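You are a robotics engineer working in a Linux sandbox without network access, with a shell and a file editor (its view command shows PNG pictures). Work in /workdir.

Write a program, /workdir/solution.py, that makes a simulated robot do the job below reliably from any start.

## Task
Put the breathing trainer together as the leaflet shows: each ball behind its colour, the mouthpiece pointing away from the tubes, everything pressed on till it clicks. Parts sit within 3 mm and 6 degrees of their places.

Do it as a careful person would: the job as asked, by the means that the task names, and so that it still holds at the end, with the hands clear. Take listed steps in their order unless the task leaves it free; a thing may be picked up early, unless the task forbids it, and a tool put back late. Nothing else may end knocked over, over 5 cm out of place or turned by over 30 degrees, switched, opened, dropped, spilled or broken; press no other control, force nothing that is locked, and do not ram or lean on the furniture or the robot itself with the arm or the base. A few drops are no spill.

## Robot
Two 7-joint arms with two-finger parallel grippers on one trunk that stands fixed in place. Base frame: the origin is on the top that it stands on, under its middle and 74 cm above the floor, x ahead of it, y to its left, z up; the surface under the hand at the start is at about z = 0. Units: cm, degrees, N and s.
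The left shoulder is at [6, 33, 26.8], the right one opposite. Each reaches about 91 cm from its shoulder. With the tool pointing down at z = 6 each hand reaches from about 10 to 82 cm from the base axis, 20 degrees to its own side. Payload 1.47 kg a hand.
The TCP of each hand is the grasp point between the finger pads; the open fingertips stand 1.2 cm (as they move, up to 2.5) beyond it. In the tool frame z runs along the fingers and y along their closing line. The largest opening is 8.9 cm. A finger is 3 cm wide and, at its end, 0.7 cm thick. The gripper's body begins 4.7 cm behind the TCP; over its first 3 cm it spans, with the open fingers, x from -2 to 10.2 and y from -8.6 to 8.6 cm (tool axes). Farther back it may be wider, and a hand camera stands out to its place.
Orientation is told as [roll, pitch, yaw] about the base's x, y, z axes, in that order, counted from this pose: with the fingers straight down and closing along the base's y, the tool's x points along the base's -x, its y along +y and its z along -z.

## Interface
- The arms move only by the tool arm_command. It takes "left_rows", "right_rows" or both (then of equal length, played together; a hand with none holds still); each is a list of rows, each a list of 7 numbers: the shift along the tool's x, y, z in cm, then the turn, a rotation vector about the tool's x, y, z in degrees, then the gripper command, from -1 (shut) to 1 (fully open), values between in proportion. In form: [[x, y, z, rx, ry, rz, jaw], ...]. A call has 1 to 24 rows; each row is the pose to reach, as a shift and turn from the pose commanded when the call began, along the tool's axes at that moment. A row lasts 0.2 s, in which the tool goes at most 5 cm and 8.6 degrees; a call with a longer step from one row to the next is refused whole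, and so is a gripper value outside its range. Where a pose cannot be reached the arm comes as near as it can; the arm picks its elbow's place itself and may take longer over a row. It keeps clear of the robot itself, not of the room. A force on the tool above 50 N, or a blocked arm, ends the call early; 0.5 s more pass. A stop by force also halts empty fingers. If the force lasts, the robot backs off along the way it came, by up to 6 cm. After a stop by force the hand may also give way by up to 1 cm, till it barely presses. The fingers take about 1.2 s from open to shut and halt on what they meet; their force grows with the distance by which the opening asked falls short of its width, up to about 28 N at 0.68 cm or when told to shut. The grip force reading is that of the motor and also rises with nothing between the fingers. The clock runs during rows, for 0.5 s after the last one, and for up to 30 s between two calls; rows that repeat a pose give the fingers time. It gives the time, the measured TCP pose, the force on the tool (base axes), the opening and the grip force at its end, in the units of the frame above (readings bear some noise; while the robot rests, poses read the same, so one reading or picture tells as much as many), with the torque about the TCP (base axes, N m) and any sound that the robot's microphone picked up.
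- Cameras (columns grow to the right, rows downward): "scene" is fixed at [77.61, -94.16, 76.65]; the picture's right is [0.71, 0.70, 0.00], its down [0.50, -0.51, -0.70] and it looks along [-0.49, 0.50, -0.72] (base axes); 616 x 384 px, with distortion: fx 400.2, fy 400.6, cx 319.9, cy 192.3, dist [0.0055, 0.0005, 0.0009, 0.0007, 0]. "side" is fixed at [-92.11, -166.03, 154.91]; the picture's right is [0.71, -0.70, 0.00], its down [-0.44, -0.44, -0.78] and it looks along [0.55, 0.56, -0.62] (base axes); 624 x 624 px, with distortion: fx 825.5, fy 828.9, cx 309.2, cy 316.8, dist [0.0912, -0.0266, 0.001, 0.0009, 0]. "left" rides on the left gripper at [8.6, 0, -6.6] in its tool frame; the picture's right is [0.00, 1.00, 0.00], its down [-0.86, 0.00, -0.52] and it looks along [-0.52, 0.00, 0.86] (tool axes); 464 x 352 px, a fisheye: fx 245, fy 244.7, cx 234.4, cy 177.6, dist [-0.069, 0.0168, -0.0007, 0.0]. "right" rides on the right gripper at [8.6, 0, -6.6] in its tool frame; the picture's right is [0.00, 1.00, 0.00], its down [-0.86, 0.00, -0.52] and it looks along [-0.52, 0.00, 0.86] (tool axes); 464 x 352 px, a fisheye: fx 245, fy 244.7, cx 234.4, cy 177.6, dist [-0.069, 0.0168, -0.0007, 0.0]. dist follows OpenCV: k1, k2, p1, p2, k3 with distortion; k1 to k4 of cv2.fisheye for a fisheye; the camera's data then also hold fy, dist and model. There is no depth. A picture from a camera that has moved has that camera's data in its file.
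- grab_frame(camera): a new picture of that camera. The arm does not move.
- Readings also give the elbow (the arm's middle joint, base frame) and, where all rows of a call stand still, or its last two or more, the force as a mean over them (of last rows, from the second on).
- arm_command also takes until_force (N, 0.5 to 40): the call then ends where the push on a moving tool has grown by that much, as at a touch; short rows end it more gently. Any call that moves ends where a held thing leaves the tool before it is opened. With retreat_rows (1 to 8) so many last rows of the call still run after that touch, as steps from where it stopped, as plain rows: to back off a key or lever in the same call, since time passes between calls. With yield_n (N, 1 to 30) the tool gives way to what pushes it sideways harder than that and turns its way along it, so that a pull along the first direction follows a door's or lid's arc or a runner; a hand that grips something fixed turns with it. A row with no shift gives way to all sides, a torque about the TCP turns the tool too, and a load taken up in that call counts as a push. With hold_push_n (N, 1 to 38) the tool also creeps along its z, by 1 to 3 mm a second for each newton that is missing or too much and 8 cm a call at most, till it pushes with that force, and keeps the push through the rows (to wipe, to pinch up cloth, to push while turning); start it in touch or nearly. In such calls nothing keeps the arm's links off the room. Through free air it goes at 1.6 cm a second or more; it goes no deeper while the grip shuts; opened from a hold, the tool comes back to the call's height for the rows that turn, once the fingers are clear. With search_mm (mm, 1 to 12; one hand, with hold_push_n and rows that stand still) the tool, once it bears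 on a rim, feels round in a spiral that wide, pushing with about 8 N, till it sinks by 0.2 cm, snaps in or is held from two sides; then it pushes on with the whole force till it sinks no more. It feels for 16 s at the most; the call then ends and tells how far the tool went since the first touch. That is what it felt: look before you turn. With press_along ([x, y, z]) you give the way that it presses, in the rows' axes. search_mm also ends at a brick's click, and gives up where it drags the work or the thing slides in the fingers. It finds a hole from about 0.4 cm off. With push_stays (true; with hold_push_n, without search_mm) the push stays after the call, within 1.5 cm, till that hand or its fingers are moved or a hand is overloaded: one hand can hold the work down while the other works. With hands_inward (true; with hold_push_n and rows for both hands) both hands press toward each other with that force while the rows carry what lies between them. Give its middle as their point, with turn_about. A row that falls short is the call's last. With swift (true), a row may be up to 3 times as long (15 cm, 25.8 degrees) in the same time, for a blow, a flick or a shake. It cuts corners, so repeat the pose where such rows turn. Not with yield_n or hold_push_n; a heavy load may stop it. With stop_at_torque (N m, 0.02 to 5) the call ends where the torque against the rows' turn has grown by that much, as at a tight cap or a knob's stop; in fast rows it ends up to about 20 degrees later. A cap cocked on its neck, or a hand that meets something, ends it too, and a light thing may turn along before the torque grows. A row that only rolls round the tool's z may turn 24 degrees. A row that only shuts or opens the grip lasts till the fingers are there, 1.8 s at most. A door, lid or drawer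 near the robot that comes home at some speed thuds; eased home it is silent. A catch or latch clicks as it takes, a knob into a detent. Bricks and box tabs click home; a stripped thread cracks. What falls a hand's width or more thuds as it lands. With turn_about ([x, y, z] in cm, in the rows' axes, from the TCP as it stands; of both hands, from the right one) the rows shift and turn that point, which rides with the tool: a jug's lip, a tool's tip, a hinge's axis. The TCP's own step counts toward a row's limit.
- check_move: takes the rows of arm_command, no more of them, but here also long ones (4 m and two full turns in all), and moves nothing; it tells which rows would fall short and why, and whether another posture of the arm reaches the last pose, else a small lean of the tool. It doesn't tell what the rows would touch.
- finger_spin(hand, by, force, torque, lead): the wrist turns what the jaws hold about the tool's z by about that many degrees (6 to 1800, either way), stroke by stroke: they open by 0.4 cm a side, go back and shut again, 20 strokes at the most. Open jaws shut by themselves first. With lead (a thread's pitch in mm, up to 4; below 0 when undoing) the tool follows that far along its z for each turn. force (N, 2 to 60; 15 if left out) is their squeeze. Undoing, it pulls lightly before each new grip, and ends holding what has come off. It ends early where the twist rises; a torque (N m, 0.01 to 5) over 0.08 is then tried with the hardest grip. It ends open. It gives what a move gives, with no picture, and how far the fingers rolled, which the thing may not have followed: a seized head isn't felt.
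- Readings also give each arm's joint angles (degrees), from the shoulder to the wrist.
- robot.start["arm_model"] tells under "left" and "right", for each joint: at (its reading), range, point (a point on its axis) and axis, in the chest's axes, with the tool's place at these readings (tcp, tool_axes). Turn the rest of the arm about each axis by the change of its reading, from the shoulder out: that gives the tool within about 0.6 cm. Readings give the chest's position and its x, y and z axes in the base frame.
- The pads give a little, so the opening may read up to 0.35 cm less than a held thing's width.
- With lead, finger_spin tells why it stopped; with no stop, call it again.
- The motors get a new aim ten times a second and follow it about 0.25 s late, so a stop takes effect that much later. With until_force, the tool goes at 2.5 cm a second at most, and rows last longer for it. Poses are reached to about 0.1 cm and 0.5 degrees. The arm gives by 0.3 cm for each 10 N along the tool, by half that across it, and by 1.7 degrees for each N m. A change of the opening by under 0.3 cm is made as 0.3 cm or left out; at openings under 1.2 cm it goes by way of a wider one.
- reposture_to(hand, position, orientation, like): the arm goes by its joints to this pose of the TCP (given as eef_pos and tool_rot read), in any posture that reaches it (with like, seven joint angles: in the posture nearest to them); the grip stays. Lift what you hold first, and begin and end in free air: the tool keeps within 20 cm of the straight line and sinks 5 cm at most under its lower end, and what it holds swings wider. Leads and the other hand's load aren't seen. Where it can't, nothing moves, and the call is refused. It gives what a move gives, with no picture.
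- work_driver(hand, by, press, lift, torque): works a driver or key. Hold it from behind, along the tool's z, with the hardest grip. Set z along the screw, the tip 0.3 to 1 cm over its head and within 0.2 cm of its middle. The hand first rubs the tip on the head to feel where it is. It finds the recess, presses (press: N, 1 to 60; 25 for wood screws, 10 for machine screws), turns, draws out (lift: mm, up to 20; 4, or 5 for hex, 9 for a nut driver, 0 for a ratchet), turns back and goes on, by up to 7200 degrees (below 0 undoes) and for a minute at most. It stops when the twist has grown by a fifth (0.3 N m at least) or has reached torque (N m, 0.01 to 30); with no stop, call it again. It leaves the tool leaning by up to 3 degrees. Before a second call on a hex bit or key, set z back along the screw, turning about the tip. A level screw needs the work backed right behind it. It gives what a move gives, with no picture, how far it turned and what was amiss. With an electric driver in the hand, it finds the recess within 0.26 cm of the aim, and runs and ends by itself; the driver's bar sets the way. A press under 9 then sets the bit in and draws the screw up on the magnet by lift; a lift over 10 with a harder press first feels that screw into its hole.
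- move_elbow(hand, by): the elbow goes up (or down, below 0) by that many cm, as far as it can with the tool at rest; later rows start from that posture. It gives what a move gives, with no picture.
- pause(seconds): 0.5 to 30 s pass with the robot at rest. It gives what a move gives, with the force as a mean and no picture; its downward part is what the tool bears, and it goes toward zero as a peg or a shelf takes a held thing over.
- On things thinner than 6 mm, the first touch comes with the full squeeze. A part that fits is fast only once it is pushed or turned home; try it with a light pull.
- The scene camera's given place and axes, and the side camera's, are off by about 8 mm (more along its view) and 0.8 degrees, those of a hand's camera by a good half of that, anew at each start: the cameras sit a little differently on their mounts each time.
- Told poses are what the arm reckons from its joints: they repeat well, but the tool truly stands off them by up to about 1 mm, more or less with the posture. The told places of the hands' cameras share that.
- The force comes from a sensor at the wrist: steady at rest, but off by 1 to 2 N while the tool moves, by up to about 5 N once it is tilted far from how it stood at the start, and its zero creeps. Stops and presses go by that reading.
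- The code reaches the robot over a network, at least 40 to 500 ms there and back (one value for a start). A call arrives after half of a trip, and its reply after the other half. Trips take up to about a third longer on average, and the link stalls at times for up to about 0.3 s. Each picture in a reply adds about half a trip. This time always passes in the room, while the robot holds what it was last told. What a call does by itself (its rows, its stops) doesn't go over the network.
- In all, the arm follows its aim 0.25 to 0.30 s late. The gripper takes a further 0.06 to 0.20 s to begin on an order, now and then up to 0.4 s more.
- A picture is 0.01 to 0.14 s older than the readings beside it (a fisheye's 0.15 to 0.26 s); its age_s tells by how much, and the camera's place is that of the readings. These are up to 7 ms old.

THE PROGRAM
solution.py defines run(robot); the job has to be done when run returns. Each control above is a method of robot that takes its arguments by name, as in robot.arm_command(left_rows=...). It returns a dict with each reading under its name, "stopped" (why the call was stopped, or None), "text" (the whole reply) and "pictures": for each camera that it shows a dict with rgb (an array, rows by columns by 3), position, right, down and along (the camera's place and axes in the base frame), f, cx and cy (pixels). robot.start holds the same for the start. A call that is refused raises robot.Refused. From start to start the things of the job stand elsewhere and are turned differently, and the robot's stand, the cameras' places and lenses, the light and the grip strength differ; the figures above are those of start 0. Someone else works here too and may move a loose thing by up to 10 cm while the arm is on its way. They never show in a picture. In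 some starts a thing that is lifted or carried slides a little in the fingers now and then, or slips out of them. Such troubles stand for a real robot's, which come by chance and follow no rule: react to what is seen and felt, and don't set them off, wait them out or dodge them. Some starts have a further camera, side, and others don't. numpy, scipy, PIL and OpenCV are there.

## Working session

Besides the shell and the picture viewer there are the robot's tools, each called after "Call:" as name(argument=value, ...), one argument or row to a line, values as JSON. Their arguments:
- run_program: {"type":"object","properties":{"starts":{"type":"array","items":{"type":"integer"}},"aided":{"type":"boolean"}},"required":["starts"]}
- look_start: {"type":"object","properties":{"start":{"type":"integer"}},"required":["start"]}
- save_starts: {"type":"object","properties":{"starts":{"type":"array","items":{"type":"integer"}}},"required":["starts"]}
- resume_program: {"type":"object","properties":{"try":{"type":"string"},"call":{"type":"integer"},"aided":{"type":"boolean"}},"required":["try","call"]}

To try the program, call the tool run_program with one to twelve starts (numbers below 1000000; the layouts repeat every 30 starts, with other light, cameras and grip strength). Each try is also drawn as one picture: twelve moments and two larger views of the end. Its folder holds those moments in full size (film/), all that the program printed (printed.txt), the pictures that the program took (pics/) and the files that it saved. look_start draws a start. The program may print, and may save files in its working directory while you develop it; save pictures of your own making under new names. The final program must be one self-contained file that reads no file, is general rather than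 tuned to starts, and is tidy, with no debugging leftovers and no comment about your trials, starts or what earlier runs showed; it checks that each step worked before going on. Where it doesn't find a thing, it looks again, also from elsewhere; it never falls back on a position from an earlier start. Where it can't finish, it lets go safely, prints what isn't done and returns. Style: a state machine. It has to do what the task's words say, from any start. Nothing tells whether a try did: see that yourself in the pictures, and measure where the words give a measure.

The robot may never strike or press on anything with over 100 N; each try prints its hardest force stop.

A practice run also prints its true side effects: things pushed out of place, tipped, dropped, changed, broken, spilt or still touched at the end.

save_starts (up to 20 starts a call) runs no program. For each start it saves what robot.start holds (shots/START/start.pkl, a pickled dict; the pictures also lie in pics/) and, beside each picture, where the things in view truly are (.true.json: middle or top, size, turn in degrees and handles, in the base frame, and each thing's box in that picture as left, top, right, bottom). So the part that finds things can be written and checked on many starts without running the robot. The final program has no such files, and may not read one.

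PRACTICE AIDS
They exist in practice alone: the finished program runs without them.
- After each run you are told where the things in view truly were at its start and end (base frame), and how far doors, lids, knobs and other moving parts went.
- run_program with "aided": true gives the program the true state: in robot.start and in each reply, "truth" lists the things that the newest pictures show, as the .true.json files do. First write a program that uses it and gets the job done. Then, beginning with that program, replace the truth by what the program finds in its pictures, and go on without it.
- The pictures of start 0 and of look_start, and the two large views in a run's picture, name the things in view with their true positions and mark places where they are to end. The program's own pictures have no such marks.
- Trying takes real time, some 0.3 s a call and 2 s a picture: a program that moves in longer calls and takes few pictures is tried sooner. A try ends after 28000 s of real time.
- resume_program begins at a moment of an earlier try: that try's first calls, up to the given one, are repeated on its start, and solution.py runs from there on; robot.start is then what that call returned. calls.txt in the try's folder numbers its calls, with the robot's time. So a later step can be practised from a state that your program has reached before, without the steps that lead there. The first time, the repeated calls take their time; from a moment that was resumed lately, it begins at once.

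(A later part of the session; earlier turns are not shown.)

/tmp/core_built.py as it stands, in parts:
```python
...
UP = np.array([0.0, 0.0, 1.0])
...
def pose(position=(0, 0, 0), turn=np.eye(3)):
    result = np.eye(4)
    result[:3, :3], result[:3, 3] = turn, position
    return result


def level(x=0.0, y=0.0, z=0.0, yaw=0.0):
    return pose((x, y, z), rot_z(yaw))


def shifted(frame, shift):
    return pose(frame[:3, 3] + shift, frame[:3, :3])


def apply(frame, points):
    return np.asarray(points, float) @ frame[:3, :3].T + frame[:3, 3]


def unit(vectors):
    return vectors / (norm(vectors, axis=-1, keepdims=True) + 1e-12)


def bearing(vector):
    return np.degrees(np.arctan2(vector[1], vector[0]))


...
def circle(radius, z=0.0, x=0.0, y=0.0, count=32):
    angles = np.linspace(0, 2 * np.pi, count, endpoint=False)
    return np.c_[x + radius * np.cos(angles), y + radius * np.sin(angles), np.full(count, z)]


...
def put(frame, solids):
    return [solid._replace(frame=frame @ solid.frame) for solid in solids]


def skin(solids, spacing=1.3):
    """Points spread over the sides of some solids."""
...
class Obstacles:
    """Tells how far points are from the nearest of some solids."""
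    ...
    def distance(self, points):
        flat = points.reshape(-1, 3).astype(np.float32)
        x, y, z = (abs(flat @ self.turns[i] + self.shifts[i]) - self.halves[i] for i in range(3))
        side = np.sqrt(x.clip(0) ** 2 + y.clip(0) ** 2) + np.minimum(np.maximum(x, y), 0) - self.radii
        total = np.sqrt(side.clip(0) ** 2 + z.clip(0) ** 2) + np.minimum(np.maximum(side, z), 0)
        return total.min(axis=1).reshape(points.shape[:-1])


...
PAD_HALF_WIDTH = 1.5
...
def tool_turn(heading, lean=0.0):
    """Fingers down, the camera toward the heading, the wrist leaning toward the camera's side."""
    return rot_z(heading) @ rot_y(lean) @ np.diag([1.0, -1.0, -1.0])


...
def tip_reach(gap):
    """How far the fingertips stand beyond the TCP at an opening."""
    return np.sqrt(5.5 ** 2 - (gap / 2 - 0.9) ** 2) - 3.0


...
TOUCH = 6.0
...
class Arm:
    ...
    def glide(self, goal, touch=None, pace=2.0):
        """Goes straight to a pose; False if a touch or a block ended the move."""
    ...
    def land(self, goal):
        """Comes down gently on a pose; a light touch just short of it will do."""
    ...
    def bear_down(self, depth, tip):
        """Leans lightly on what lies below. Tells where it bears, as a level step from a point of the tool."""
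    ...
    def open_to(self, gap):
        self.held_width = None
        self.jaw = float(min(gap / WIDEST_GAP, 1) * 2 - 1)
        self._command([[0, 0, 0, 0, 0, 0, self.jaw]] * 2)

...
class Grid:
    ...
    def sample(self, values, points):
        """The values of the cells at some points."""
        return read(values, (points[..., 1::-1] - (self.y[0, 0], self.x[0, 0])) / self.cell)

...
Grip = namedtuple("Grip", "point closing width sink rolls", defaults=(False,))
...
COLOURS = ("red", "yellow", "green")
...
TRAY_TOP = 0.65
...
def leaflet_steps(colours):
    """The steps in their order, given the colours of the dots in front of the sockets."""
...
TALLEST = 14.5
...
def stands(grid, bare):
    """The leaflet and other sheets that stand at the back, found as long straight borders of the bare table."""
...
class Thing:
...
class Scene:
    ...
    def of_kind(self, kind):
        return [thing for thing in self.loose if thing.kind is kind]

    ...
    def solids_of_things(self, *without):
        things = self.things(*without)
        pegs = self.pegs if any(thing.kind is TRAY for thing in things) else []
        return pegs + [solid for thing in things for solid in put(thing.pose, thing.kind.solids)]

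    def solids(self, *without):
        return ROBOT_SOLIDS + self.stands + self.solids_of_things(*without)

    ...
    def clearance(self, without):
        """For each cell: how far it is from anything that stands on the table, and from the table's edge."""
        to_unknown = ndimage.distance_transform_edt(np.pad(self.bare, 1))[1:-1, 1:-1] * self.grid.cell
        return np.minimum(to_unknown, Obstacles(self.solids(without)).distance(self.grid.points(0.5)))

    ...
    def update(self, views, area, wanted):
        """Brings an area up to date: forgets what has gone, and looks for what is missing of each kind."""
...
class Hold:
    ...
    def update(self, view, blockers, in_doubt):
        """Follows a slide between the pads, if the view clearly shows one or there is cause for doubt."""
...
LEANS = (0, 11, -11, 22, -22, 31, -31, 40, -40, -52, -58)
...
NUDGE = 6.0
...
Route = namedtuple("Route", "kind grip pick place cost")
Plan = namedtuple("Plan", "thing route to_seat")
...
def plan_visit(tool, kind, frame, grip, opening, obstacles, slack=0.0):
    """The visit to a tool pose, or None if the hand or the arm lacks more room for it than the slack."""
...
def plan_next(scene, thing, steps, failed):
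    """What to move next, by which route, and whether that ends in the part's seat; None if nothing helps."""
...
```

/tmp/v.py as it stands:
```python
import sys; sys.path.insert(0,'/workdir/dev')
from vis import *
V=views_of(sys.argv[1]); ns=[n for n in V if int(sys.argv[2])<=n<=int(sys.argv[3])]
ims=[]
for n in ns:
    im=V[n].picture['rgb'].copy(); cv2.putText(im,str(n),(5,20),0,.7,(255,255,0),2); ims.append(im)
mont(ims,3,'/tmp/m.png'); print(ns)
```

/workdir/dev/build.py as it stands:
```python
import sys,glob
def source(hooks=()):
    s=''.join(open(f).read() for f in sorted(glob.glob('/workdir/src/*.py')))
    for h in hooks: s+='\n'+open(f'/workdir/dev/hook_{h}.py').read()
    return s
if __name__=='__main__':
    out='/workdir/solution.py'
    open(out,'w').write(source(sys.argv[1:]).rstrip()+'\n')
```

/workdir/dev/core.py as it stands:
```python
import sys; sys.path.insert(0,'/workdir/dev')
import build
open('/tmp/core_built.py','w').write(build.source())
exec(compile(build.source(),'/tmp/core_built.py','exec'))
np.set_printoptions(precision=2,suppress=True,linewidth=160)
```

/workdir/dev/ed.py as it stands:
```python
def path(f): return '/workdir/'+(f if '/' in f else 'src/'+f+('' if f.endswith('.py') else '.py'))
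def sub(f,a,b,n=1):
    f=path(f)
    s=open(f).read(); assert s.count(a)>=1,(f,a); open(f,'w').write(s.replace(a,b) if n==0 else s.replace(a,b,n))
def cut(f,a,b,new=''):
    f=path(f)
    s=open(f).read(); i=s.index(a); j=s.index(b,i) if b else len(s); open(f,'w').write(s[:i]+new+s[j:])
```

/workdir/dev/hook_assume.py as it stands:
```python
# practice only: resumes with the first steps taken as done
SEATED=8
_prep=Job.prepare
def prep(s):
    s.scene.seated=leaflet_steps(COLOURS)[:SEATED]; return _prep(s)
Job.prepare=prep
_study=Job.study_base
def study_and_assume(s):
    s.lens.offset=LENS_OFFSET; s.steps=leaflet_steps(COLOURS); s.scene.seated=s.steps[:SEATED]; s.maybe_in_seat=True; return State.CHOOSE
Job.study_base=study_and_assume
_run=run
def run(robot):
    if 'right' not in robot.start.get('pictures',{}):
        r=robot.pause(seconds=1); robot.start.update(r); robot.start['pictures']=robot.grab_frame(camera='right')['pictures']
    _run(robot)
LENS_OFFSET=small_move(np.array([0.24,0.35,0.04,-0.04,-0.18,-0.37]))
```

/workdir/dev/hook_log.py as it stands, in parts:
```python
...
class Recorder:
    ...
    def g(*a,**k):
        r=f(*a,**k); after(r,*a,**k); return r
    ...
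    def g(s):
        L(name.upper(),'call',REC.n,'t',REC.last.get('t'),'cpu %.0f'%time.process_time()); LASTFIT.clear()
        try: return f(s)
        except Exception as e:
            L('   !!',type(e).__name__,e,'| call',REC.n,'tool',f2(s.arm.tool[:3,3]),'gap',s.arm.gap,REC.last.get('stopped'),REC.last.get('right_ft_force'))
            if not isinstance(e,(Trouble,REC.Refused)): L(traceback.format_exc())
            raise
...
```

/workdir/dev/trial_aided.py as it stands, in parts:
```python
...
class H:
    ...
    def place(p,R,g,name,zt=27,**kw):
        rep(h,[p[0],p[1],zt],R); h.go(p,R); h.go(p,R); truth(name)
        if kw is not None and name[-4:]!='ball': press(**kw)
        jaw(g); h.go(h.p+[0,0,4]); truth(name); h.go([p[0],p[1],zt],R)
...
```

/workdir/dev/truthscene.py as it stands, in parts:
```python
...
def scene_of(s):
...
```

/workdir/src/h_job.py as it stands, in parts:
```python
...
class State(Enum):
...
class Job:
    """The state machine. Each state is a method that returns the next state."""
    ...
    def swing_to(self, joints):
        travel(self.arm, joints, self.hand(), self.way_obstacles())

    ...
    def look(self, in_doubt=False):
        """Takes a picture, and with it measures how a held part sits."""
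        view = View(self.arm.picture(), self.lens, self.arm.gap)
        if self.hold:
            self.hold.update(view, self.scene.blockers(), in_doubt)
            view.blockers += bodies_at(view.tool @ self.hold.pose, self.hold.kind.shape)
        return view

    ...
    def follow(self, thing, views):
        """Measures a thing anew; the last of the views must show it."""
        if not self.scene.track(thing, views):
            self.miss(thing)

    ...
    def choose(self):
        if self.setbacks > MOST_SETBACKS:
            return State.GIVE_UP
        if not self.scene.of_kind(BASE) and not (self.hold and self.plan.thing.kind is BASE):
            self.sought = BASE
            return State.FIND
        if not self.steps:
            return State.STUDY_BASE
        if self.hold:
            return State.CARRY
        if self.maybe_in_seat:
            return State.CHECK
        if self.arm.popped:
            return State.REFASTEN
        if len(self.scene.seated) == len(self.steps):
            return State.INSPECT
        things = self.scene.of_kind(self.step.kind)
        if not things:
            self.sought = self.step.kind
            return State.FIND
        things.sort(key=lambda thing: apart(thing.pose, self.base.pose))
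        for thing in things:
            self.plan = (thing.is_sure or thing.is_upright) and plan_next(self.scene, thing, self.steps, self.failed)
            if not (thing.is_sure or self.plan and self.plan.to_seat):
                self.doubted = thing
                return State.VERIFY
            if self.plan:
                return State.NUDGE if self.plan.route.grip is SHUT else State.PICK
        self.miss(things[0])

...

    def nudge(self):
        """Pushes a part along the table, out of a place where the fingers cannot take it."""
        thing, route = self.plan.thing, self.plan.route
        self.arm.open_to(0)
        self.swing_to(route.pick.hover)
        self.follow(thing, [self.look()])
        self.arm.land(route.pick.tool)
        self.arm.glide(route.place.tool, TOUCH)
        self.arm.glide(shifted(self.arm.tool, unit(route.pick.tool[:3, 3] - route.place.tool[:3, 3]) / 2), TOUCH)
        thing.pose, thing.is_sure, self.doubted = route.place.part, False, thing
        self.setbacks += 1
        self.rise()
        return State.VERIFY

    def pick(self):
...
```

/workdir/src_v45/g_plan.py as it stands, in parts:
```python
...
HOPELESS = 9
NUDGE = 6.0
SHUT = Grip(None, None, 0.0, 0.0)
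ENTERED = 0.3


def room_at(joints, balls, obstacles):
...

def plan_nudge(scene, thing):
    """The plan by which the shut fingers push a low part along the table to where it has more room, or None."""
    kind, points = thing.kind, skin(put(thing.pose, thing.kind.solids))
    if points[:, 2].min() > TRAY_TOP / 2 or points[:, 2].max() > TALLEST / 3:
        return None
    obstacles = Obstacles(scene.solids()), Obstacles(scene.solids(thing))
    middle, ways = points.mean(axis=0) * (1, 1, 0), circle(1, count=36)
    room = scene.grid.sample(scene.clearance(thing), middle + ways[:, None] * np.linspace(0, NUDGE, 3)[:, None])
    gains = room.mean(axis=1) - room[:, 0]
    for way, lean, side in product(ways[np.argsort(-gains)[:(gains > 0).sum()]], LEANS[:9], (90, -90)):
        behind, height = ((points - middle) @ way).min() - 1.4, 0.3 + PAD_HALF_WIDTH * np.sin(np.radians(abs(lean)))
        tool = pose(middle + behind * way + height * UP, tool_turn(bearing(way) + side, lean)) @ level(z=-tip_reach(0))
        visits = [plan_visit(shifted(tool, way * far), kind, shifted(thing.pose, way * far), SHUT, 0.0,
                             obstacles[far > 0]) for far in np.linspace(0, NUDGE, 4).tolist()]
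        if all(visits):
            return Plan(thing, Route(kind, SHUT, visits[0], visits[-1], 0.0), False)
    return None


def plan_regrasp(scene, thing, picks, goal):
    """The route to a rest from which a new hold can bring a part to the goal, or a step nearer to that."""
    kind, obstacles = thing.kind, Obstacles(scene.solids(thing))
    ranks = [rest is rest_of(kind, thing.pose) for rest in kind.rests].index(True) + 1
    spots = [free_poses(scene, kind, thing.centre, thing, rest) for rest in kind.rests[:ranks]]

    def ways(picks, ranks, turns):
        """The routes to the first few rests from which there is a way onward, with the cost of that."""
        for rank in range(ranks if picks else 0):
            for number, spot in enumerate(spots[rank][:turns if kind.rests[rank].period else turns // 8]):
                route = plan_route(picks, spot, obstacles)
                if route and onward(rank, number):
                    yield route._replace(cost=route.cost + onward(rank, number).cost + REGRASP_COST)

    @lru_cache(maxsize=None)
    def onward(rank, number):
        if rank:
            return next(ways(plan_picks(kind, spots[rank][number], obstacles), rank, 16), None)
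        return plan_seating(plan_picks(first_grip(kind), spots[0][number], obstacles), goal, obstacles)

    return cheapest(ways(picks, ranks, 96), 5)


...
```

Call:
run_program(
  starts=[262,263,264,265],
)

```text
start 262: the program ran to its end; ended at 1191 s after 682 calls; force stops 0; side effects: none; picture: runs/048_start262/film.png
truly, at the start (base frame, cm): trainer base middle [31.6, -23.4, 6.9], turned -99.0 degrees; red ball middle [10.2, -8.6, 1.7], turned 169.0 degrees; yellow ball middle [8.3, 3.9, 1.7], turned -67.0 degrees; green ball middle [10.9, -1.2, 1.7], turned -174.0 degrees; clear tube middle [18.2, 5.7, 6.4], turned -174.0 degrees; clear tube middle [18.8, -0.3, 6.4], turned -174.0 degrees; clear tube middle [19.5, -6.3, 6.4], turned -174.0 degrees; trainer cover middle [35.2, -43.0, 0.9], turned 102.0 degrees; air filter middle [18.5, -15.5, 1.9], turned 174.0 degrees; mouthpiece middle [19.0, -49.6, 1.2], turned -156.0 degrees; leaflet middle [52.1, -32.4, 13.3], turned -90.0 degrees; filter holder middle [22.0, -39.0, 0.5], turned -90.0 degrees; blue lead middle [33.5, 14.7, 0.2]; red lead middle [33.4, 23.7, 0.2]; peg drainer middle [14.9, -0.7, 1.0], turned -84.0 degrees; blue plug middle [18.7, 12.4, 0.6], turned -90.0 degrees
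truly, at the end (base frame, cm): trainer base middle [26.7, -24.1, 6.9], turned 58.0 degrees; red ball middle [22.1, -27.0, 2.7], turned 125.0 degrees; yellow ball middle [24.1, -23.7, 2.7], turned 28.0 degrees; green ball middle [26.1, -20.5, 2.7], turned -113.0 degrees; clear tube middle [24.1, -23.8, 7.4], turned 134.0 degrees; clear tube middle [22.1, -27.0, 7.4], turned -77.0 degrees; clear tube middle [26.1, -20.5, 7.4], turned -127.0 degrees; trainer cover middle [24.7, -22.8, 13.4], turned 58.0 degrees; air filter middle [31.8, -21.6, 3.5], turned 40.0 degrees; mouthpiece middle [32.7, -22.1, 6.0], turned 59.0 degrees; leaflet middle [52.1, -32.4, 13.3], turned -90.0 degrees; filter holder middle [22.0, -39.0, 0.5], turned -90.0 degrees; peg drainer middle [14.8, -0.7, 1.0], turned -84.0 degrees; blue plug middle [18.7, 12.4, 0.6], turned -90.0 degrees; blue lead middle [33.5, 14.7, 0.2]
pick: the part slipped out of the fingers
feel: the tube did not find its seat
All steps are made.

start 263: the program ran to its end; ended at 1105 s after 618 calls; force stops 0; side effects: none; picture: runs/048_start263/film.png
truly, at the start (base frame, cm): trainer base middle [38.6, -41.1, 6.9], turned 100.0 degrees; red ball middle [18.7, -39.7, 1.7], turned -171.0 degrees; yellow ball middle [16.8, -27.8, 1.7], turned -171.0 degrees; green ball middle [17.7, -33.7, 1.7], turned -171.0 degrees; clear tube middle [24.7, -26.5, 6.4], turned -171.0 degrees; clear tube middle [25.6, -32.5, 6.4], turned -171.0 degrees; clear tube middle [26.6, -38.4, 6.4], turned -171.0 degrees; trainer cover middle [15.4, -76.7, 0.9], turned -174.0 degrees; air filter middle [15.9, -51.6, 1.9], turned -81.0 degrees; mouthpiece middle [34.6, -55.3, 1.2], turned 11.0 degrees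; blue lead middle [38.5, -5.3, 0.2]; red lead middle [38.4, 3.7, 0.2]; blue plug middle [23.7, -7.6, 0.6], turned -90.0 degrees; blue plug middle [23.7, -3.0, 0.6], turned -90.0 degrees; red plug middle [23.7, 1.4, 0.6], turned -90.0 degrees; red plug middle [23.7, 6.0, 0.6], turned -90.0 degrees
truly, at the end (base frame, cm): trainer base middle [38.7, -38.7, 6.9], turned -92.0 degrees; red ball middle [41.3, -34.0, 2.7], turned -100.0 degrees; yellow ball middle [41.2, -37.7, 2.7], turned 157.0 degrees; green ball middle [41.1, -41.6, 2.7], turned 119.0 degrees; clear tube middle [41.1, -41.5, 7.4], turned 76.0 degrees; clear tube middle [41.2, -37.7, 7.4], turned -107.0 degrees; clear tube middle [41.3, -33.9, 7.4], turned -128.0 degrees; trainer cover middle [41.1, -38.8, 13.4], turned -92.0 degrees; air filter middle [35.6, -43.4, 3.5], turned -140.0 degrees; mouthpiece middle [34.5, -43.4, 6.0], turned -91.0 degrees; peg drainer middle [21.6, -33.0, 1.0], turned -81.0 degrees; leaflet middle [58.8, -47.5, 13.3], turned -87.0 degrees; filter holder middle [27.0, -59.0, 0.5], turned -90.0 degrees; blue plug middle [23.7, -7.6, 0.6], turned -90.0 degrees; blue lead middle [38.5, -5.3, 0.2]; blue plug middle [23.7, -3.0, 0.6], turned -90.0 degrees
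All steps are made.

start 264: the program ran to its end; ended at 882 s after 428 calls; force stops 0; side effects: none; picture: runs/048_start264/film.png
truly, at the start (base frame, cm): trainer base middle [23.6, -27.5, 6.9], turned 3.0 degrees; red ball middle [18.9, -4.0, 1.7], turned 160.0 degrees; yellow ball middle [14.6, -0.6, 1.7], turned -171.0 degrees; green ball middle [15.5, -6.5, 1.7], turned -171.0 degrees; clear tube middle [22.5, 0.7, 6.4], turned -171.0 degrees; clear tube middle [23.5, -5.2, 6.4], turned -171.0 degrees; clear tube middle [24.4, -11.2, 6.4], turned -171.0 degrees; trainer cover middle [53.1, -53.5, 0.9], turned -178.0 degrees; air filter middle [37.4, -36.0, 1.9], turned 81.0 degrees; mouthpiece middle [20.2, -53.8, 1.2], turned -143.0 degrees; filter holder middle [27.0, -44.0, 0.5], turned -90.0 degrees; leaflet middle [56.1, -23.2, 13.3], turned -93.0 degrees; blue lead middle [38.5, 9.7, 0.2]; peg drainer middle [19.5, -5.9, 1.0], turned -81.0 degrees; blue plug middle [23.7, 7.4, 0.6], turned -90.0 degrees; blue plug middle [23.7, 12.0, 0.6], turned -90.0 degrees
truly, at the end (base frame, cm): trainer base middle [23.6, -27.4, 6.9], turned 4.0 degrees; red ball middle [18.9, -4.0, 1.7], turned 160.0 degrees; yellow ball middle [14.6, -0.6, 1.7], turned -171.0 degrees; green ball middle [15.5, -6.5, 1.7], turned -171.0 degrees; clear tube middle [22.4, -25.1, 7.4], turned -117.0 degrees; clear tube middle [43.7, -31.3, 1.4], turned -171.0 degrees; clear tube middle [18.6, -25.3, 7.4], turned 170.0 degrees; trainer cover middle [53.1, -53.5, 0.9], turned -178.0 degrees; air filter middle [37.2, -37.8, 1.8], turned 64.0 degrees; mouthpiece middle [20.2, -53.8, 1.2], turned -143.0 degrees; leaflet middle [56.1, -23.2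, 13.3], turned -93.0 degrees; filter holder middle [27.0, -44.0, 0.5], turned -90.0 degrees; peg drainer middle [19.5, -5.9, 1.0], turned -81.0 degrees; blue lead middle [38.5, 9.7, 0.2]
set_down: the part slipped out of the fingers
pick: the tube is not where it was
choose: the tube is not where it was
choose: the tube is not where it was
choose: the tube is not where it was
choose: the tube is not where it was
choose: the tube is not where it was
choose: the tube is not where it was
choose: the tube is not where it was
choose: the tube is not where it was
choose: the tube is not where it was
choose: the tube is not where it was
choose: the tube is not where it was
choose: the tube is not where it was
choose: the tube is not where it was
choose: the tube is not where it was
choose: the tube is not where it was
Not done: tube behind the green dot, red ball, yellow ball, green ball, cover, filter, mouthpiece

start 265: the program ran to its end; ended at 1307 s after 740 calls; force stops 0; side effects: none; picture: runs/048_start265/film.png
truly, at the start (base frame, cm): trainer base middle [26.0, -47.5, 6.9], turned -150.0 degrees; red ball middle [27.3, -33.8, 1.7], turned -174.0 degrees; yellow ball middle [22.8, -15.5, 1.1], turned -51.0 degrees; green ball middle [26.7, -27.8, 1.7], turned -174.0 degrees; clear tube middle [34.0, -21.0, 6.4], turned -174.0 degrees; clear tube middle [34.7, -27.0, 6.4], turned -174.0 degrees; clear tube middle [35.3, -33.0, 6.4], turned -174.0 degrees; trainer cover middle [40.4, -70.8, 0.9], turned -107.0 degrees; air filter middle [41.9, -50.6, 1.9], turned 140.0 degrees; mouthpiece middle [16.1, -68.5, 1.6], turned -62.0 degrees; red lead middle [38.4, -1.3, 0.2]; blue lead middle [38.5, -10.3, 0.2]; lead chart middle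 [59.1, 16.0, 8.9], turned -90.0 degrees; red plug middle [23.7, -3.6, 0.6], turned -90.0 degrees; blue plug middle [23.7, -8.0, 0.6], turned -90.0 degrees; red plug middle [23.7, 1.0, 0.6], turned -90.0 degrees
truly, at the end (base frame, cm): trainer base middle [20.8, -48.0, 6.9], turned 31.0 degrees; red ball middle [15.3, -48.5, 2.7], turned 27.0 degrees; yellow ball middle [18.6, -46.5, 2.7], turned 141.0 degrees; green ball middle [21.8, -44.5, 2.7], turned -39.0 degrees; clear tube middle [21.8, -44.5, 7.4], turned 166.0 degrees; clear tube middle [18.6, -46.5, 7.4], turned -118.0 degrees; clear tube middle [15.3, -48.5, 7.4], turned -177.0 degrees; trainer cover middle [19.5, -45.9, 13.4], turned 31.0 degrees; air filter middle [26.4, -48.0, 3.5], turned -161.0 degrees; mouthpiece middle [27.0, -48.9, 6.0], turned 32.0 degrees; filter holder middle [27.0, -64.0, 0.5], turned -90.0 degrees; peg drainer middle [30.7, -27.4, 1.0], turned -84.0 degrees; leaflet middle [57.9, -42.2, 13.3], turned -92.0 degrees; blue plug middle [23.7, -12.6, 0.6], turned -90.0 degrees
align: the base is not where it was
feel: the tube did not find its seat
feel: a part has come loose
All steps are made.
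```

```bash
cd /workdir; for s in 262 263 264 265; do echo == $s; grep -E "empty seat|   stuck|!!" runs/048_start$s/log.txt | cut -c1-150 | head -22; done
```

```text
== 262
   !! Trouble the part slipped out of the fingers | call 88 tool [19.38 -6.37 19.53] gap 0.0 stopped in row 5 (right hand): the held thing left the to
   stuck 2 views [0.12 0.11 0.11 0.10 0.10]  []
   empty seat tube behind the yellow dot
   stuck 2 views [0.12 0.11 0.11 0.10 0.09]  []
   stuck 2 views [0.79 0.76 0.76 0.75 0.73]  ['[-0.17 -0.03 0.15 0.02 0.70 30.00]']
   !! Trouble the tube did not find its seat | call 246 tool [24.37 -23.64 13.47] gap 2.8 None None
   empty seat tube behind the green dot
   stuck 2 views [0.14 0.13 0.11 0.10 0.10]  []
   empty seat cover
   stuck 2 views [0.09 0.07 0.06 0.06 0.06]  []
   stuck 2 views [1.00 1.00 1.00 1.00 1.00]  ['[0.03 0.02 0.14 -0.55 -0.22 -0.33]']
   empty seat filter
   stuck 2 views [0.21 0.20 0.19 0.19 0.19]  []
   stuck 2 views [0.91 0.91 0.91 0.89 0.89]  ['[0.06 -0.10 0.25 -0.27 -0.67 0.01]']
   empty seat mouthpiece
   stuck 2 views [0.05 0.03 0.03 0.03 0.03]  []
== 263
   empty seat tube behind the yellow dot
   stuck 2 views [0.15 0.13 0.13 0.13 0.13]  []
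   stuck 2 views [0.67 0.66 0.66 0.60 0.51]  ['[-0.16 -0.09 0.08 -0.59 0.64 0.00]']
   empty seat tube behind the green dot
   stuck 2 views [0.25 0.21 0.20 0.20 0.19]  []
   empty seat cover
   stuck 2 views [0.16 0.16 0.14 0.14 0.13]  []
   stuck 2 views [0.99 0.99 0.99 0.99 0.99]  ['[-0.04 0.02 0.15 -0.12 -0.18 -0.34]']
   empty seat filter
   stuck 2 views [0.23 0.22 0.20 0.20 0.18]  []
   stuck 2 views [0.96 0.95 0.94 0.94 0.94]  ['[-0.02 -0.10 0.19 -0.65 0.22 -30.00]']
   empty seat mouthpiece
   stuck 2 views [0.04 0.04 0.04 0.03 0.03]  []
== 264
   empty seat tube behind the yellow dot
   stuck 2 views [0.16 0.12 0.12 0.12 0.12]  []
   stuck 2 views [0.77 0.77 0.77 0.77 0.75]  ['[-0.01 -0.19 0.13 -0.98 0.29 -0.05]']
   !! Trouble the part slipped out of the fingers | call 128 tool [39.03 -24.01 15.77] gap 0.0 stopped in row 7 (right hand): the held thing left the 
   empty seat tube behind the green dot
   stuck 2 views [0.16 0.16 0.14 0.12 0.10]  []
   !! Trouble the tube is not where it was | call 172 tool [29.70 -39.20 26.78] gap 4.35 None None
   !! Trouble the tube is not where it was | call 217 tool [42.93 -28.73 22.42] gap 4.35 None None
   !! Trouble the tube is not where it was | call 232 tool [43.04 -28.79 22.42] gap 4.35 None None
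   !! Trouble the tube is not where it was | call 247 tool [43.02 -28.76 22.41] gap 4.35 None None
   !! Trouble the tube is not where it was | call 262 tool [43.00 -28.72 22.40] gap 4.35 None None
   !! Trouble the tube is not where it was | call 277 tool [42.99 -28.71 22.43] gap 4.35 None None
   !! Trouble the tube is not where it was | call 292 tool [43.03 -28.75 22.40] gap 4.35 None None
   !! Trouble the tube is not where it was | call 307 tool [43.10 -28.76 22.41] gap 4.35 None None
   !! Trouble the tube is not where it was | call 322 tool [42.94 -28.57 22.40] gap 4.35 None None
   !! Trouble the tube is not where it was | call 337 tool [42.96 -28.62 22.41] gap 4.35 None None
   !! Trouble the tube is not where it was | call 352 tool [42.92 -28.59 22.42] gap 4.35 None None
   !! Trouble the tube is not where it was | call 367 tool [43.03 -28.77 22.45] gap 4.35 None None
   !! Trouble the tube is not where it was | call 382 tool [42.98 -28.76 22.43] gap 4.35 None None
   !! Trouble the tube is not where it was | call 397 tool [43.01 -28.72 22.37] gap 4.35 None None
   !! Trouble the tube is not where it was | call 412 tool [43.01 -28.72 22.38] gap 4.35 None None
   !! Trouble the tube is not where it was | call 427 tool [42.98 -28.63 22.43] gap 4.35 None None
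== 265
   !! Trouble the base is not where it was | call 93 tool [21.52 -48.42 26.76] gap 2.77 None None
   !! Trouble the tube did not find its seat | call 180 tool [15.37 -48.78 13.46] gap 2.77 None None
   empty seat tube behind the yellow dot
   stuck 2 views [0.13 0.12 0.11 0.10 0.10]  []
   stuck 2 views [0.67 0.67 0.66 0.63 0.62]  ['[0.07 -0.16 0.10 -0.86 -0.26 -0.01]']
   empty seat tube behind the green dot
   stuck 2 views [0.28 0.23 0.18 0.16 0.16]  []
   empty seat cover
   stuck 2 views [0.08 0.08 0.08 0.07 0.07]  []
   !! POP | call 460
   !! Trouble a part has come loose | call 466 tool [19.45 -45.98 15.71] gap 4.0 None [-2.8, 0.1, 7.3]
   stuck 2 views [1.00 1.00 1.00 1.00 1.00]  ['[-0.01 0.02 0.13 -1.57 -0.16 -0.90]']
   empty seat filter
   stuck 2 views [0.20 0.17 0.16 0.15 0.14]  []
   stuck 2 views [0.93 0.92 0.92 0.92 0.92]  ['[0.03 -0.03 0.20 0.18 -0.41 30.00]']
   empty seat mouthpiece
   stuck 2 views [0.05 0.05 0.04 0.04 0.03]  []
```

```bash
cd /workdir; grep -n "" runs/048_start264/log.txt | sed -n '/stuck.*\[.\[/,$p' | cut -c1-200 | head -75
```

```text
58:   stuck 2 views [0.77 0.77 0.77 0.77 0.75]  ['[-0.01 -0.19 0.13 -0.98 0.29 -0.05]']
59:CHOOSE call 109 t None cpu 35
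60:   plan ('tube', False, 'lean 11>10 cost 6.0', '[22.35 -25.34 1.78]', '[39.00 -24.00 0.00]')
61:PICK call 109 t None cpu 48
62:   track tube True 0.00/0 at [22.37 -25.24 7.53]
63:   track tube True 0.00/0 at [22.37 -25.24 7.53]
64:   closed 2.82 28.3 [0.7, 0.0, 0.2]
65:   hold0 0.91/53 0.91 bias [0.06 -0.06 -0.03 -0.55 -0.19 -0.11] at [22.35 -25.16 7.54]
66:CARRY call 122 t 260.4 cpu 48
67:   hold same 0.92 at [22.28 -25.22 21.76] n 124
68:SET_DOWN call 125 t 266.3 cpu 48
69:   hold (1, 0.34) 0.89/64 saw [-0.07 0.00 -0.02 -0.00 0.19 0.00] SLID [-0.07 0.00 -0.02 -0.00 0.19 0.00] gap 2.75 at [38.82 -24.17 21.79] n 127
70:   !! Trouble the part slipped out of the fingers | call 128 tool [39.03 -24.01 15.77] gap 0.0 stopped in row 7 (right hand): the held thing left the tool; the commanded pose is now the measured on
71:RECOVER call 128 t 273.5 cpu 48
72:CHOOSE call 129 t 274.8 cpu 48
73:   plan ('tube', True, 'lean 11>11 cost 1.2', '[22.42 0.67 0.65]', '[22.34 -25.15 1.65]')
74:PICK call 129 t 274.8 cpu 57
75:   track tube True 0.51/37 at [22.51 0.68 6.40]
76:   track tube True 0.80/55 0.72/90 0.67/92 at [22.45 0.62 6.40]
77:   closed 2.75 28.0 [0.6, 0.1, 0.1]
78:   hold0 0.97/66 0.94 bias [0.03 -0.04 -0.00 0.66 0.16 -0.13] at [22.30 0.58 6.42]
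79:CARRY call 142 t 308.5 cpu 57
80:   hold same 0.94 at [22.31 0.56 21.78] n 144
81:ALIGN call 145 t 313.5 cpu 57
82:   hold same 0.67 at [22.24 -25.23 21.75] n 147
83:   track base True 1.00/150 1.00/150 at [23.61 -27.45 6.85]
84:   hold same 0.76 at [22.19 -25.32 9.54] n 150
85:   track base True 0.99/198 0.99/347 0.99/347 at [23.63 -27.45 6.85]
86:FEEL call 150 t None cpu 57
87:   bear 0 short [0.10 -0.02 0.09] cop [-0.02 -0.14] F [0.0, -0.1, 6.7]  n 153
88:PRESS_ON call 153 t 330.2 cpu 57
89:   sink True [0.24 15.30] short [0.12 0.01 -0.03] F [1.3, 0.9, 0.2] ['heard: snap'] n 154
90:   empty seat tube behind the green dot
91:STUDY_SEAT call 156 t 336.3 cpu 57
92:   track base True 0.83/194 0.94/400 0.88/401 at [23.59 -27.53 6.85]
93:   stuck 2 views [0.16 0.16 0.14 0.12 0.10]  []
94:CHOOSE call 162 t None cpu 58
95:FIND call 162 t None cpu 58
96:   spot filter 2 views [0.98 0.98 0.27 0.21 0.20]  []
97:   spot tube 2 views [0.87 0.86 0.73 0.70 0.57]  ['at [29.70 -39.20 5.75]']
98:CHOOSE call 168 t None cpu 61
99:   plan ('tube', True, 'lean 0>0 cost 1.0', '[29.70 -39.20 0.00]', '[26.11 -24.94 1.65]')
100:PICK call 168 t None cpu 68
101:   track tube False 0.06/34 at [29.70 -39.20 5.75]
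102:   !! Trouble the tube is not where it was | call 172 tool [29.70 -39.20 26.78] gap 4.35 None None
103:RECOVER call 172 t None cpu 68
104:CHOOSE call 172 t None cpu 68
105:FIND call 172 t None cpu 68
106:   spot filter 2 views [0.95 0.94 0.22 0.15 0.11]  []
107:   spot tube 2 views [1.00 1.00 1.00 1.00 1.00]  []
108:   spot filter 2 views [0.96 0.96 0.94 0.93 0.65]  ['at [37.26 -37.74 1.81]']
109:   spot tube 2 views [0.57 0.32 0.23 0.22 0.21]  []
110:   spot tube 2 views [1.00 1.00 1.00 1.00 1.00]  []
111:   spot tube 6 views [1.00 1.00 1.00 1.00 0.98]  ['at [43.51 -31.40 1.35]', 'at [32.95 33.35 6.40]']
112:CHOOSE call 208 t None cpu 80
113:VERIFY call 208 t None cpu 80
114:   spot tube 3 views [0.67 0.67 0.66 0.66 0.25]  ['at [43.62 -31.40 1.35]']
115:   study tube True 3 views [0.72 0.69 0.69 0.67 0.67]  at [43.61 -31.40 1.35]
116:CHOOSE call 217 t None cpu 81
117:   plan None
118:   !! Trouble the tube is not where it was | call 217 tool [42.93 -28.73 22.42] gap 4.35 None None
119:RECOVER call 217 t None cpu 82
120:CHOOSE call 217 t None cpu 82
121:FIND call 217 t None cpu 82
122:   spot tube 2 views [0.92 0.92 0.75 0.70 0.69]  ['at [43.62 -31.42 1.35]']
123:CHOOSE call 223 t None cpu 83
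124:VERIFY call 223 t None cpu 83
125:   spot tube 3 views [0.28 0.27 0.27 0.26 0.15]  []
126:   study tube True 3 views [0.70 0.69 0.67 0.65 0.65]  at [43.61 -31.41 1.35]
127:CHOOSE call 232 t None cpu 85
128:   plan None
129:   !! Trouble the tube is not where it was | call 232 tool [43.04 -28.79 22.42] gap 4.35 None None
130:RECOVER call 232 t None cpu 86
131:CHOOSE call 232 t None cpu 86
132:FIND call 232 t None cpu 86
```

```bash
cd /workdir; python3 /tmp/v.py 048_start264 206 218; cat dev/t_fall.py; cat dev/truthscene.py; grep -n "leaflet" runs/048_start264/log.txt
```

```text
[208, 211, 214, 217]
from truthscene import *
import time,sys
from multiprocessing import Pool
def one(a):
    s,ki,ri=a; rng=np.random.default_rng(s*100+ki*10+ri)
    sc=scene_of(s)
    if sc.stands is None:
        sheet=level(47,-45,0,0)@pose(turn=rot_y(LEAFLET_TILT)); sc.stands=put(sheet,[box(12,LEAFLET_WIDTH+2,0,LEAFLET_LENGTH,6)])
    ys=[t.pose[1,3] for t in sc.loose]; g=sc.grid; sc.bare=(g.y>min(ys)-6)&(g.y<max(ys)+8)&(g.x<46)
    steps=leaflet_steps(COLOURS); t0=time.time()
    for st in steps[:ki]: sc.loose.remove(sc.of_kind(st.kind)[0]); sc.seated.append(st)
    kind=steps[ki].kind; th=sc.of_kind(kind)[0]; sc.loose.remove(th); c=th.centre; base=sc.of_kind(BASE)[0]
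    while True:
        p=c+(base.centre-c)*rng.uniform(0,.6)+rng.normal(0,5,3); th=Thing(kind,level(*p[:2],0,rng.uniform(0,360))@kind.rests[ri].pose)
        if Obstacles(sc.solids()).distance(skin(put(th.pose,kind.solids))+(0,0,.1)).min()>0: break
    sc.loose.append(th); out=[]; at=th.centre
    for k in range(6):
        P=plan_next(sc,th,steps,())
        if not P: out.append('NONE'); break
        t,r=P.thing,P.route
        if P.to_seat: break
        t.pose=r.place.part; out.append('%s%d(%d>%d)'%(r.kind.name[0],[x is rest_of(t.kind,t.pose) for x in t.kind.rests].index(True),between(r.pick.tool[:3,2],-UP),between(r.place.tool[:3,2],-UP)))
    return '%s r%d s%d (%.0f,%.0f) %.0fs '%(kind.name,ri,s,*at[:2],time.time()-t0)+' '.join(out)
if __name__=='__main__':
    st=leaflet_steps(COLOURS); n=int(sys.argv[1]); o=int(sys.argv[2]); jobs=[((7*ki+3*ri+11*k+o)%30,ki,ri) for ki in map(int,sys.argv[3:] or (1,6,7,8)) for ri in range(len(st[ki].kind.rests)) for k in range(n)]
    for l in Pool(2).imap(one,jobs): print(l,flush=True)
from core import *
import json,glob
def truth_of(s):
    T={}
    for f in glob.glob(f'/workdir/shots/{s}/pics/*.true.json'):
        d=json.load(open(f)); d=d if isinstance(d,list) else d.get('things',d)
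        for t in d:
            if 'size' in t: T[(t['name'],round(t['centre'][0]),round(t['centre'][1]))]=t
    return list(T.values())
def true_thing(t):
    n=t['name']; c=np.array(t['centre'],float); y=t.get('yaw',0)
    if n=='trainer base': return Thing(BASE,level(c[0],c[1],c[2]-6.85,y))
    if n=='peg drainer': return Thing(TRAY,level(c[0],c[1],0,y))
    if n=='clear tube': return Thing(TUBE,level(c[0],c[1],c[2]-5.75))
    if 'ball' in n: return Thing(BALLS[n.split()[0]],level(*c))
    if n=='trainer cover': return Thing(COVER,level(c[0],c[1],c[2]-.9,y))
    if n=='air filter': return Thing(FILTER,level(c[0],c[1],c[2]-1.92))
    if n=='mouthpiece':
        if t['tilt']>45: return Thing(MOUTHPIECE,level(c[0],c[1],0,y+171)@MOUTHPIECE.rests[1].pose)
        return Thing(MOUTHPIECE,level(*c,y)@pose((0,1.05,-1.55)))
def scene_of(s):
    sc=Scene(); T=truth_of(s); sc.stands=None
    for t in T:
        th=true_thing(t)
        if th: sc.loose.append(th)
        if t['name']=='leaflet':
            sheet=level(*t['centre'][:2],0,t['yaw']+90)@level(-10.3)@pose(turn=rot_y(LEAFLET_TILT))
            sc.stands=put(sheet,[box(12,LEAFLET_WIDTH+2,0,LEAFLET_LENGTH,6)])
    return sc
3:   leaflet ['[45.00 -22.50 0.00]'] []
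```

View /tmp/m.png

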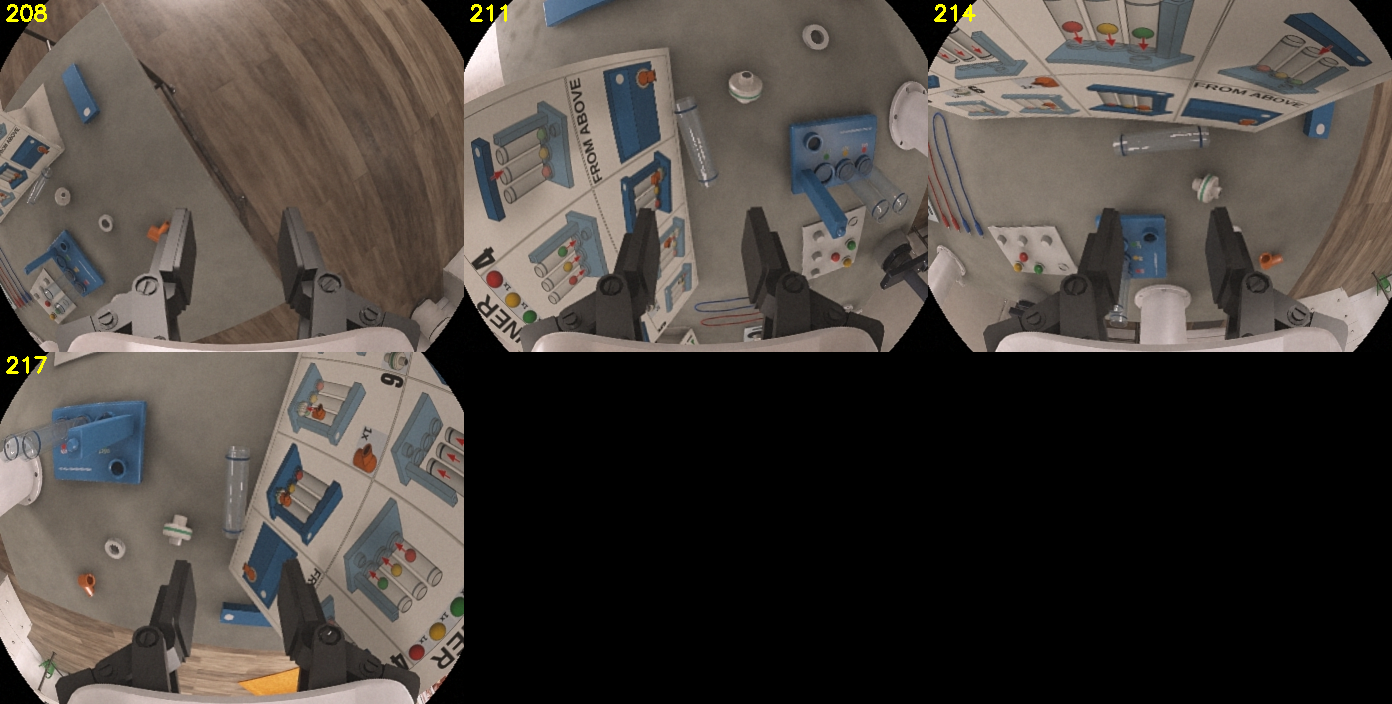

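```bash
cd /workdir/dev; cp -r ../src ../src_v48; python3 - <<'EOF'
from ed import *
sub('g_plan','''NUDGE = 6.0
SHUT = Grip(None, None, 0.0, 0.0)
''','''NUDGE = 6.0
DRAG = 3.6
SHUT = Grip(None, None, 0.0, 0.0)
ON_TOP = Grip(None, None, 0.0, 1.2)
''')
cut('g_plan','def plan_nudge(','def plan_regrasp','''def strokes(points, ways):
    """(grip, first tool pose, shift) for moving a part's points along a way: pushed from behind, else drawn on top."""
    middle = points.mean(axis=0) * (1, 1, 0)
    for way, lean, side in product(ways, LEANS[:9], (90, -90)):
        behind, height = ((points - middle) @ way).min() - 1.4, 0.3 + PAD_HALF_WIDTH * np.sin(np.radians(abs(lean)))
        yield SHUT, pose(middle + behind * way + height * UP, tool_turn(bearing(way) + side, lean)), NUDGE * way
    top = points[points[:, 2] > points[:, 2].max() - 0.1].mean(axis=0)
    for way, behind, side in product(ways, (0.6, 0.0), (0, 180)):
        yield ON_TOP, pose(top - behind * way + 0.6 * UP, tool_turn(bearing(way) + side, 0)), DRAG * way


def plan_nudge(scene, thing):
    """The plan by which the shut fingers move a low part along the table to where it has more room, or None."""
    kind, points = thing.kind, skin(put(thing.pose, thing.kind.solids))
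    if points[:, 2].min() > TRAY_TOP / 2 or points[:, 2].max() > TALLEST / 3:
        return None
    obstacles, ways = (Obstacles(scene.solids()), Obstacles(scene.solids(thing))), circle(1, count=36)
    room = scene.grid.sample(scene.clearance(thing), thing.centre + ways[:, None] * np.linspace(0, NUDGE, 3)[:, None])
    gains = room.mean(axis=1) - room[:, 0]
    for grip, tips, shift in strokes(points, ways[np.argsort(-gains)[:(gains > 0).sum()]]):
        tool = tips @ level(z=-tip_reach(0))
        visits = [plan_visit(shifted(tool, shift * share), kind, shifted(thing.pose, shift * share), grip, 0.0,
                             obstacles[share > 0]) for share in np.linspace(0, 1, 4).tolist()]
        if all(visits):
            return Plan(thing, Route(kind, grip, visits[0], visits[-1], 0.0), False)
    return None


''')
sub('h_job','State.NUDGE if self.plan.route.grip is SHUT else State.PICK','State.PICK if self.plan.route.grip.width else State.NUDGE')
cut('h_job','    def nudge(self):','        thing.pose, thing.is_sure, self.doubted','''    def nudge(self):
        """Pushes or draws a part along the table, out of a place where the fingers cannot take it."""
        thing, route = self.plan.thing, self.plan.route
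        shift = route.place.tool[:3, 3] - route.pick.tool[:3, 3]
        self.arm.open_to(0)
        self.swing_to(route.pick.hover)
        self.follow(thing, [self.look()])
        self.arm.land(route.pick.tool)
        if route.grip is ON_TOP:
            self.arm.bear_down(route.grip.sink, np.zeros(3))
        self.arm.glide(shifted(self.arm.tool, shift), TOUCH)
        self.arm.glide(shifted(self.arm.tool, UP if route.grip is ON_TOP else -unit(shift) / 2), TOUCH)
''')
open('hook_assume.py','w').write('''# practice only: resumes with the first steps taken as done
SEATED=2
_study=Job.study_base
def study_and_assume(s):
    r=_study(s); s.scene.seated=s.steps[:SEATED]; return r
Job.study_base=study_and_assume
_run=run
def run(robot):
    if 'right' not in robot.start.get('pictures',{}):
        r=robot.pause(seconds=1); robot.start.update(r); robot.start['pictures']=robot.grab_frame(camera='right')['pictures']
    _run(robot)
''')
EOF
cat > t_drag.py <<'EOF'
from truthscene import *
import time
from multiprocessing import Pool
def one(a):
    s,name,ang,dy=a
    sc=scene_of(s)
    if sc.stands is None: return 'no leaflet'
    foot=sc.stands[0].frame@pose((-6,0,-15.5)); foot=level(*foot[:2,3],0,bearing(foot[:3,1])-90)
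    ys=[t.pose[1,3] for t in sc.loose]; g=sc.grid; sc.bare=(g.y>min(ys)-6)&(g.y<max(ys)+8)&(apply(inv(foot),g.points())[...,0]<0)
    steps=leaflet_steps(COLOURS); t0=time.time(); ki=2 if name=='tube' else 4
    for st in steps[:ki]: sc.loose.remove(sc.of_kind(st.kind)[0]); sc.seated.append(st)
    kind=steps[ki].kind; th=sc.of_kind(kind)[0]; sc.loose.remove(th)
    th=Thing(kind,foot@level(-(0.8+5.75*abs(np.sin(np.radians(ang)))) if name=='tube' else -0.62,dy,0,90+ang)@kind.rests[-1].pose)
    if Obstacles(sc.solids_of_things()).distance(skin(put(th.pose,kind.solids))+(0,0,.1)).min()<0: return 'taken'
    sc.loose.append(th); out=[]; at=th.centre
    for k in range(8):
        P=plan_next(sc,th,steps,())
        if not P: out.append('NONE'); break
        t,r=P.thing,P.route
        if P.to_seat: break
        if r.grip is ON_TOP: t.pose=shifted(t.pose,(r.place.part-r.pick.part)[:3,3]/2); out.append('drag')
        else: t.pose=r.place.part; out.append('push' if r.grip is SHUT else r.kind.name[0])
    return '%s s%d a%d (%.0f,%.0f) %.0fs '%(kind.name,s,ang,*at[:2],time.time()-t0)+' '.join(out)
if __name__=='__main__':
    jobs=[(s,n,a,dy) for s,n,a,dy in zip(range(0,30),['tube','tube','ball']*10,[0,8,0,-15,3,0]*5,[-8,5,0,12,-14]*6)]
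    for l in Pool(2).imap(one,jobs):
        if ' s' in l: print(l,flush=True)
EOF
time python3 t_drag.py
```

```text
yellow ball s2 a0 (39,-15) 1s 
tube s3 a-15 (45,-32) 22s t t
yellow ball s5 a0 (44,-23) 1s 
tube s7 a8 (47,-19) 18s push t
tube s9 a-15 (39,-38) 28s t t
tube s15 a-15 (41,-25) 25s t t
tube s18 a0 (43,-1) 25s drag t t
tube s19 a8 (48,-53) 30s push b t
tube s21 a-15 (47,-45) 26s t t
tube s22 a3 (41,-32) 29s drag drag drag b t t
tube s24 a0 (44,-37) 19s drag drag t
tube s28 a3 (47,-14) 19s drag t
real	2m6.608s
user	4m1.627s
sys	0m0.288s
```

```bash
cd /workdir; python3 dev/build.py log assume
```

```text
(no output)
```

Call:
resume_program(
  try="048_start264",
  call=208,
)

```text
start 264: the program ran to its end; ended at 1699 s after 628 calls; force stops 0; side effects: none; picture: runs/049_start264/film.png
truly, at the start (base frame, cm): trainer base middle [23.6, -27.5, 6.9], turned 3.0 degrees; red ball middle [18.9, -4.0, 1.7], turned 160.0 degrees; yellow ball middle [14.6, -0.6, 1.7], turned -171.0 degrees; green ball middle [15.5, -6.5, 1.7], turned -171.0 degrees; clear tube middle [22.5, 0.7, 6.4], turned -171.0 degrees; clear tube middle [23.5, -5.2, 6.4], turned -171.0 degrees; clear tube middle [24.4, -11.2, 6.4], turned -171.0 degrees; trainer cover middle [53.1, -53.5, 0.9], turned -178.0 degrees; air filter middle [37.4, -36.0, 1.9], turned 81.0 degrees; mouthpiece middle [20.2, -53.8, 1.2], turned -143.0 degrees; filter holder middle [27.0, -44.0, 0.5], turned -90.0 degrees; leaflet middle [56.1, -23.2, 13.3], turned -93.0 degrees; blue lead middle [38.5, 9.7, 0.2]; peg drainer middle [19.5, -5.9, 1.0], turned -81.0 degrees; blue plug middle [23.7, 7.4, 0.6], turned -90.0 degrees; blue plug middle [23.7, 12.0, 0.6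], turned -90.0 degrees
truly, at the end (base frame, cm): trainer base middle [23.6, -27.5, 6.9], turned 4.0 degrees; red ball middle [18.6, -25.4, 2.7], turned 152.0 degrees; yellow ball middle [22.2, -25.2, 2.7], turned 156.0 degrees; green ball middle [26.2, -24.9, 2.7], turned -171.0 degrees; clear tube middle [22.3, -25.1, 7.4], turned -117.0 degrees; clear tube middle [26.1, -24.9, 7.4], turned -120.0 degrees; clear tube middle [18.5, -25.4, 7.4], turned 170.0 degrees; trainer cover middle [23.4, -25.1, 13.4], turned 4.0 degrees; air filter middle [28.6, -30.1, 3.5], turned 40.0 degrees; mouthpiece middle [28.7, -31.2, 6.0], turned 4.0 degrees; filter holder middle [27.0, -44.0, 0.5], turned -90.0 degrees; leaflet middle [56.1, -23.2, 13.3], turned -93.0 degrees; peg drainer middle [19.5, -5.9, 1.0], turned -81.0 degrees; blue plug middle [23.7, 7.4, 0.6], turned -90.0 degrees
verify: the tube is not where it was
pick: the part slipped out of the fingers
carry: the part slipped out of the fingers
All steps are made.
```

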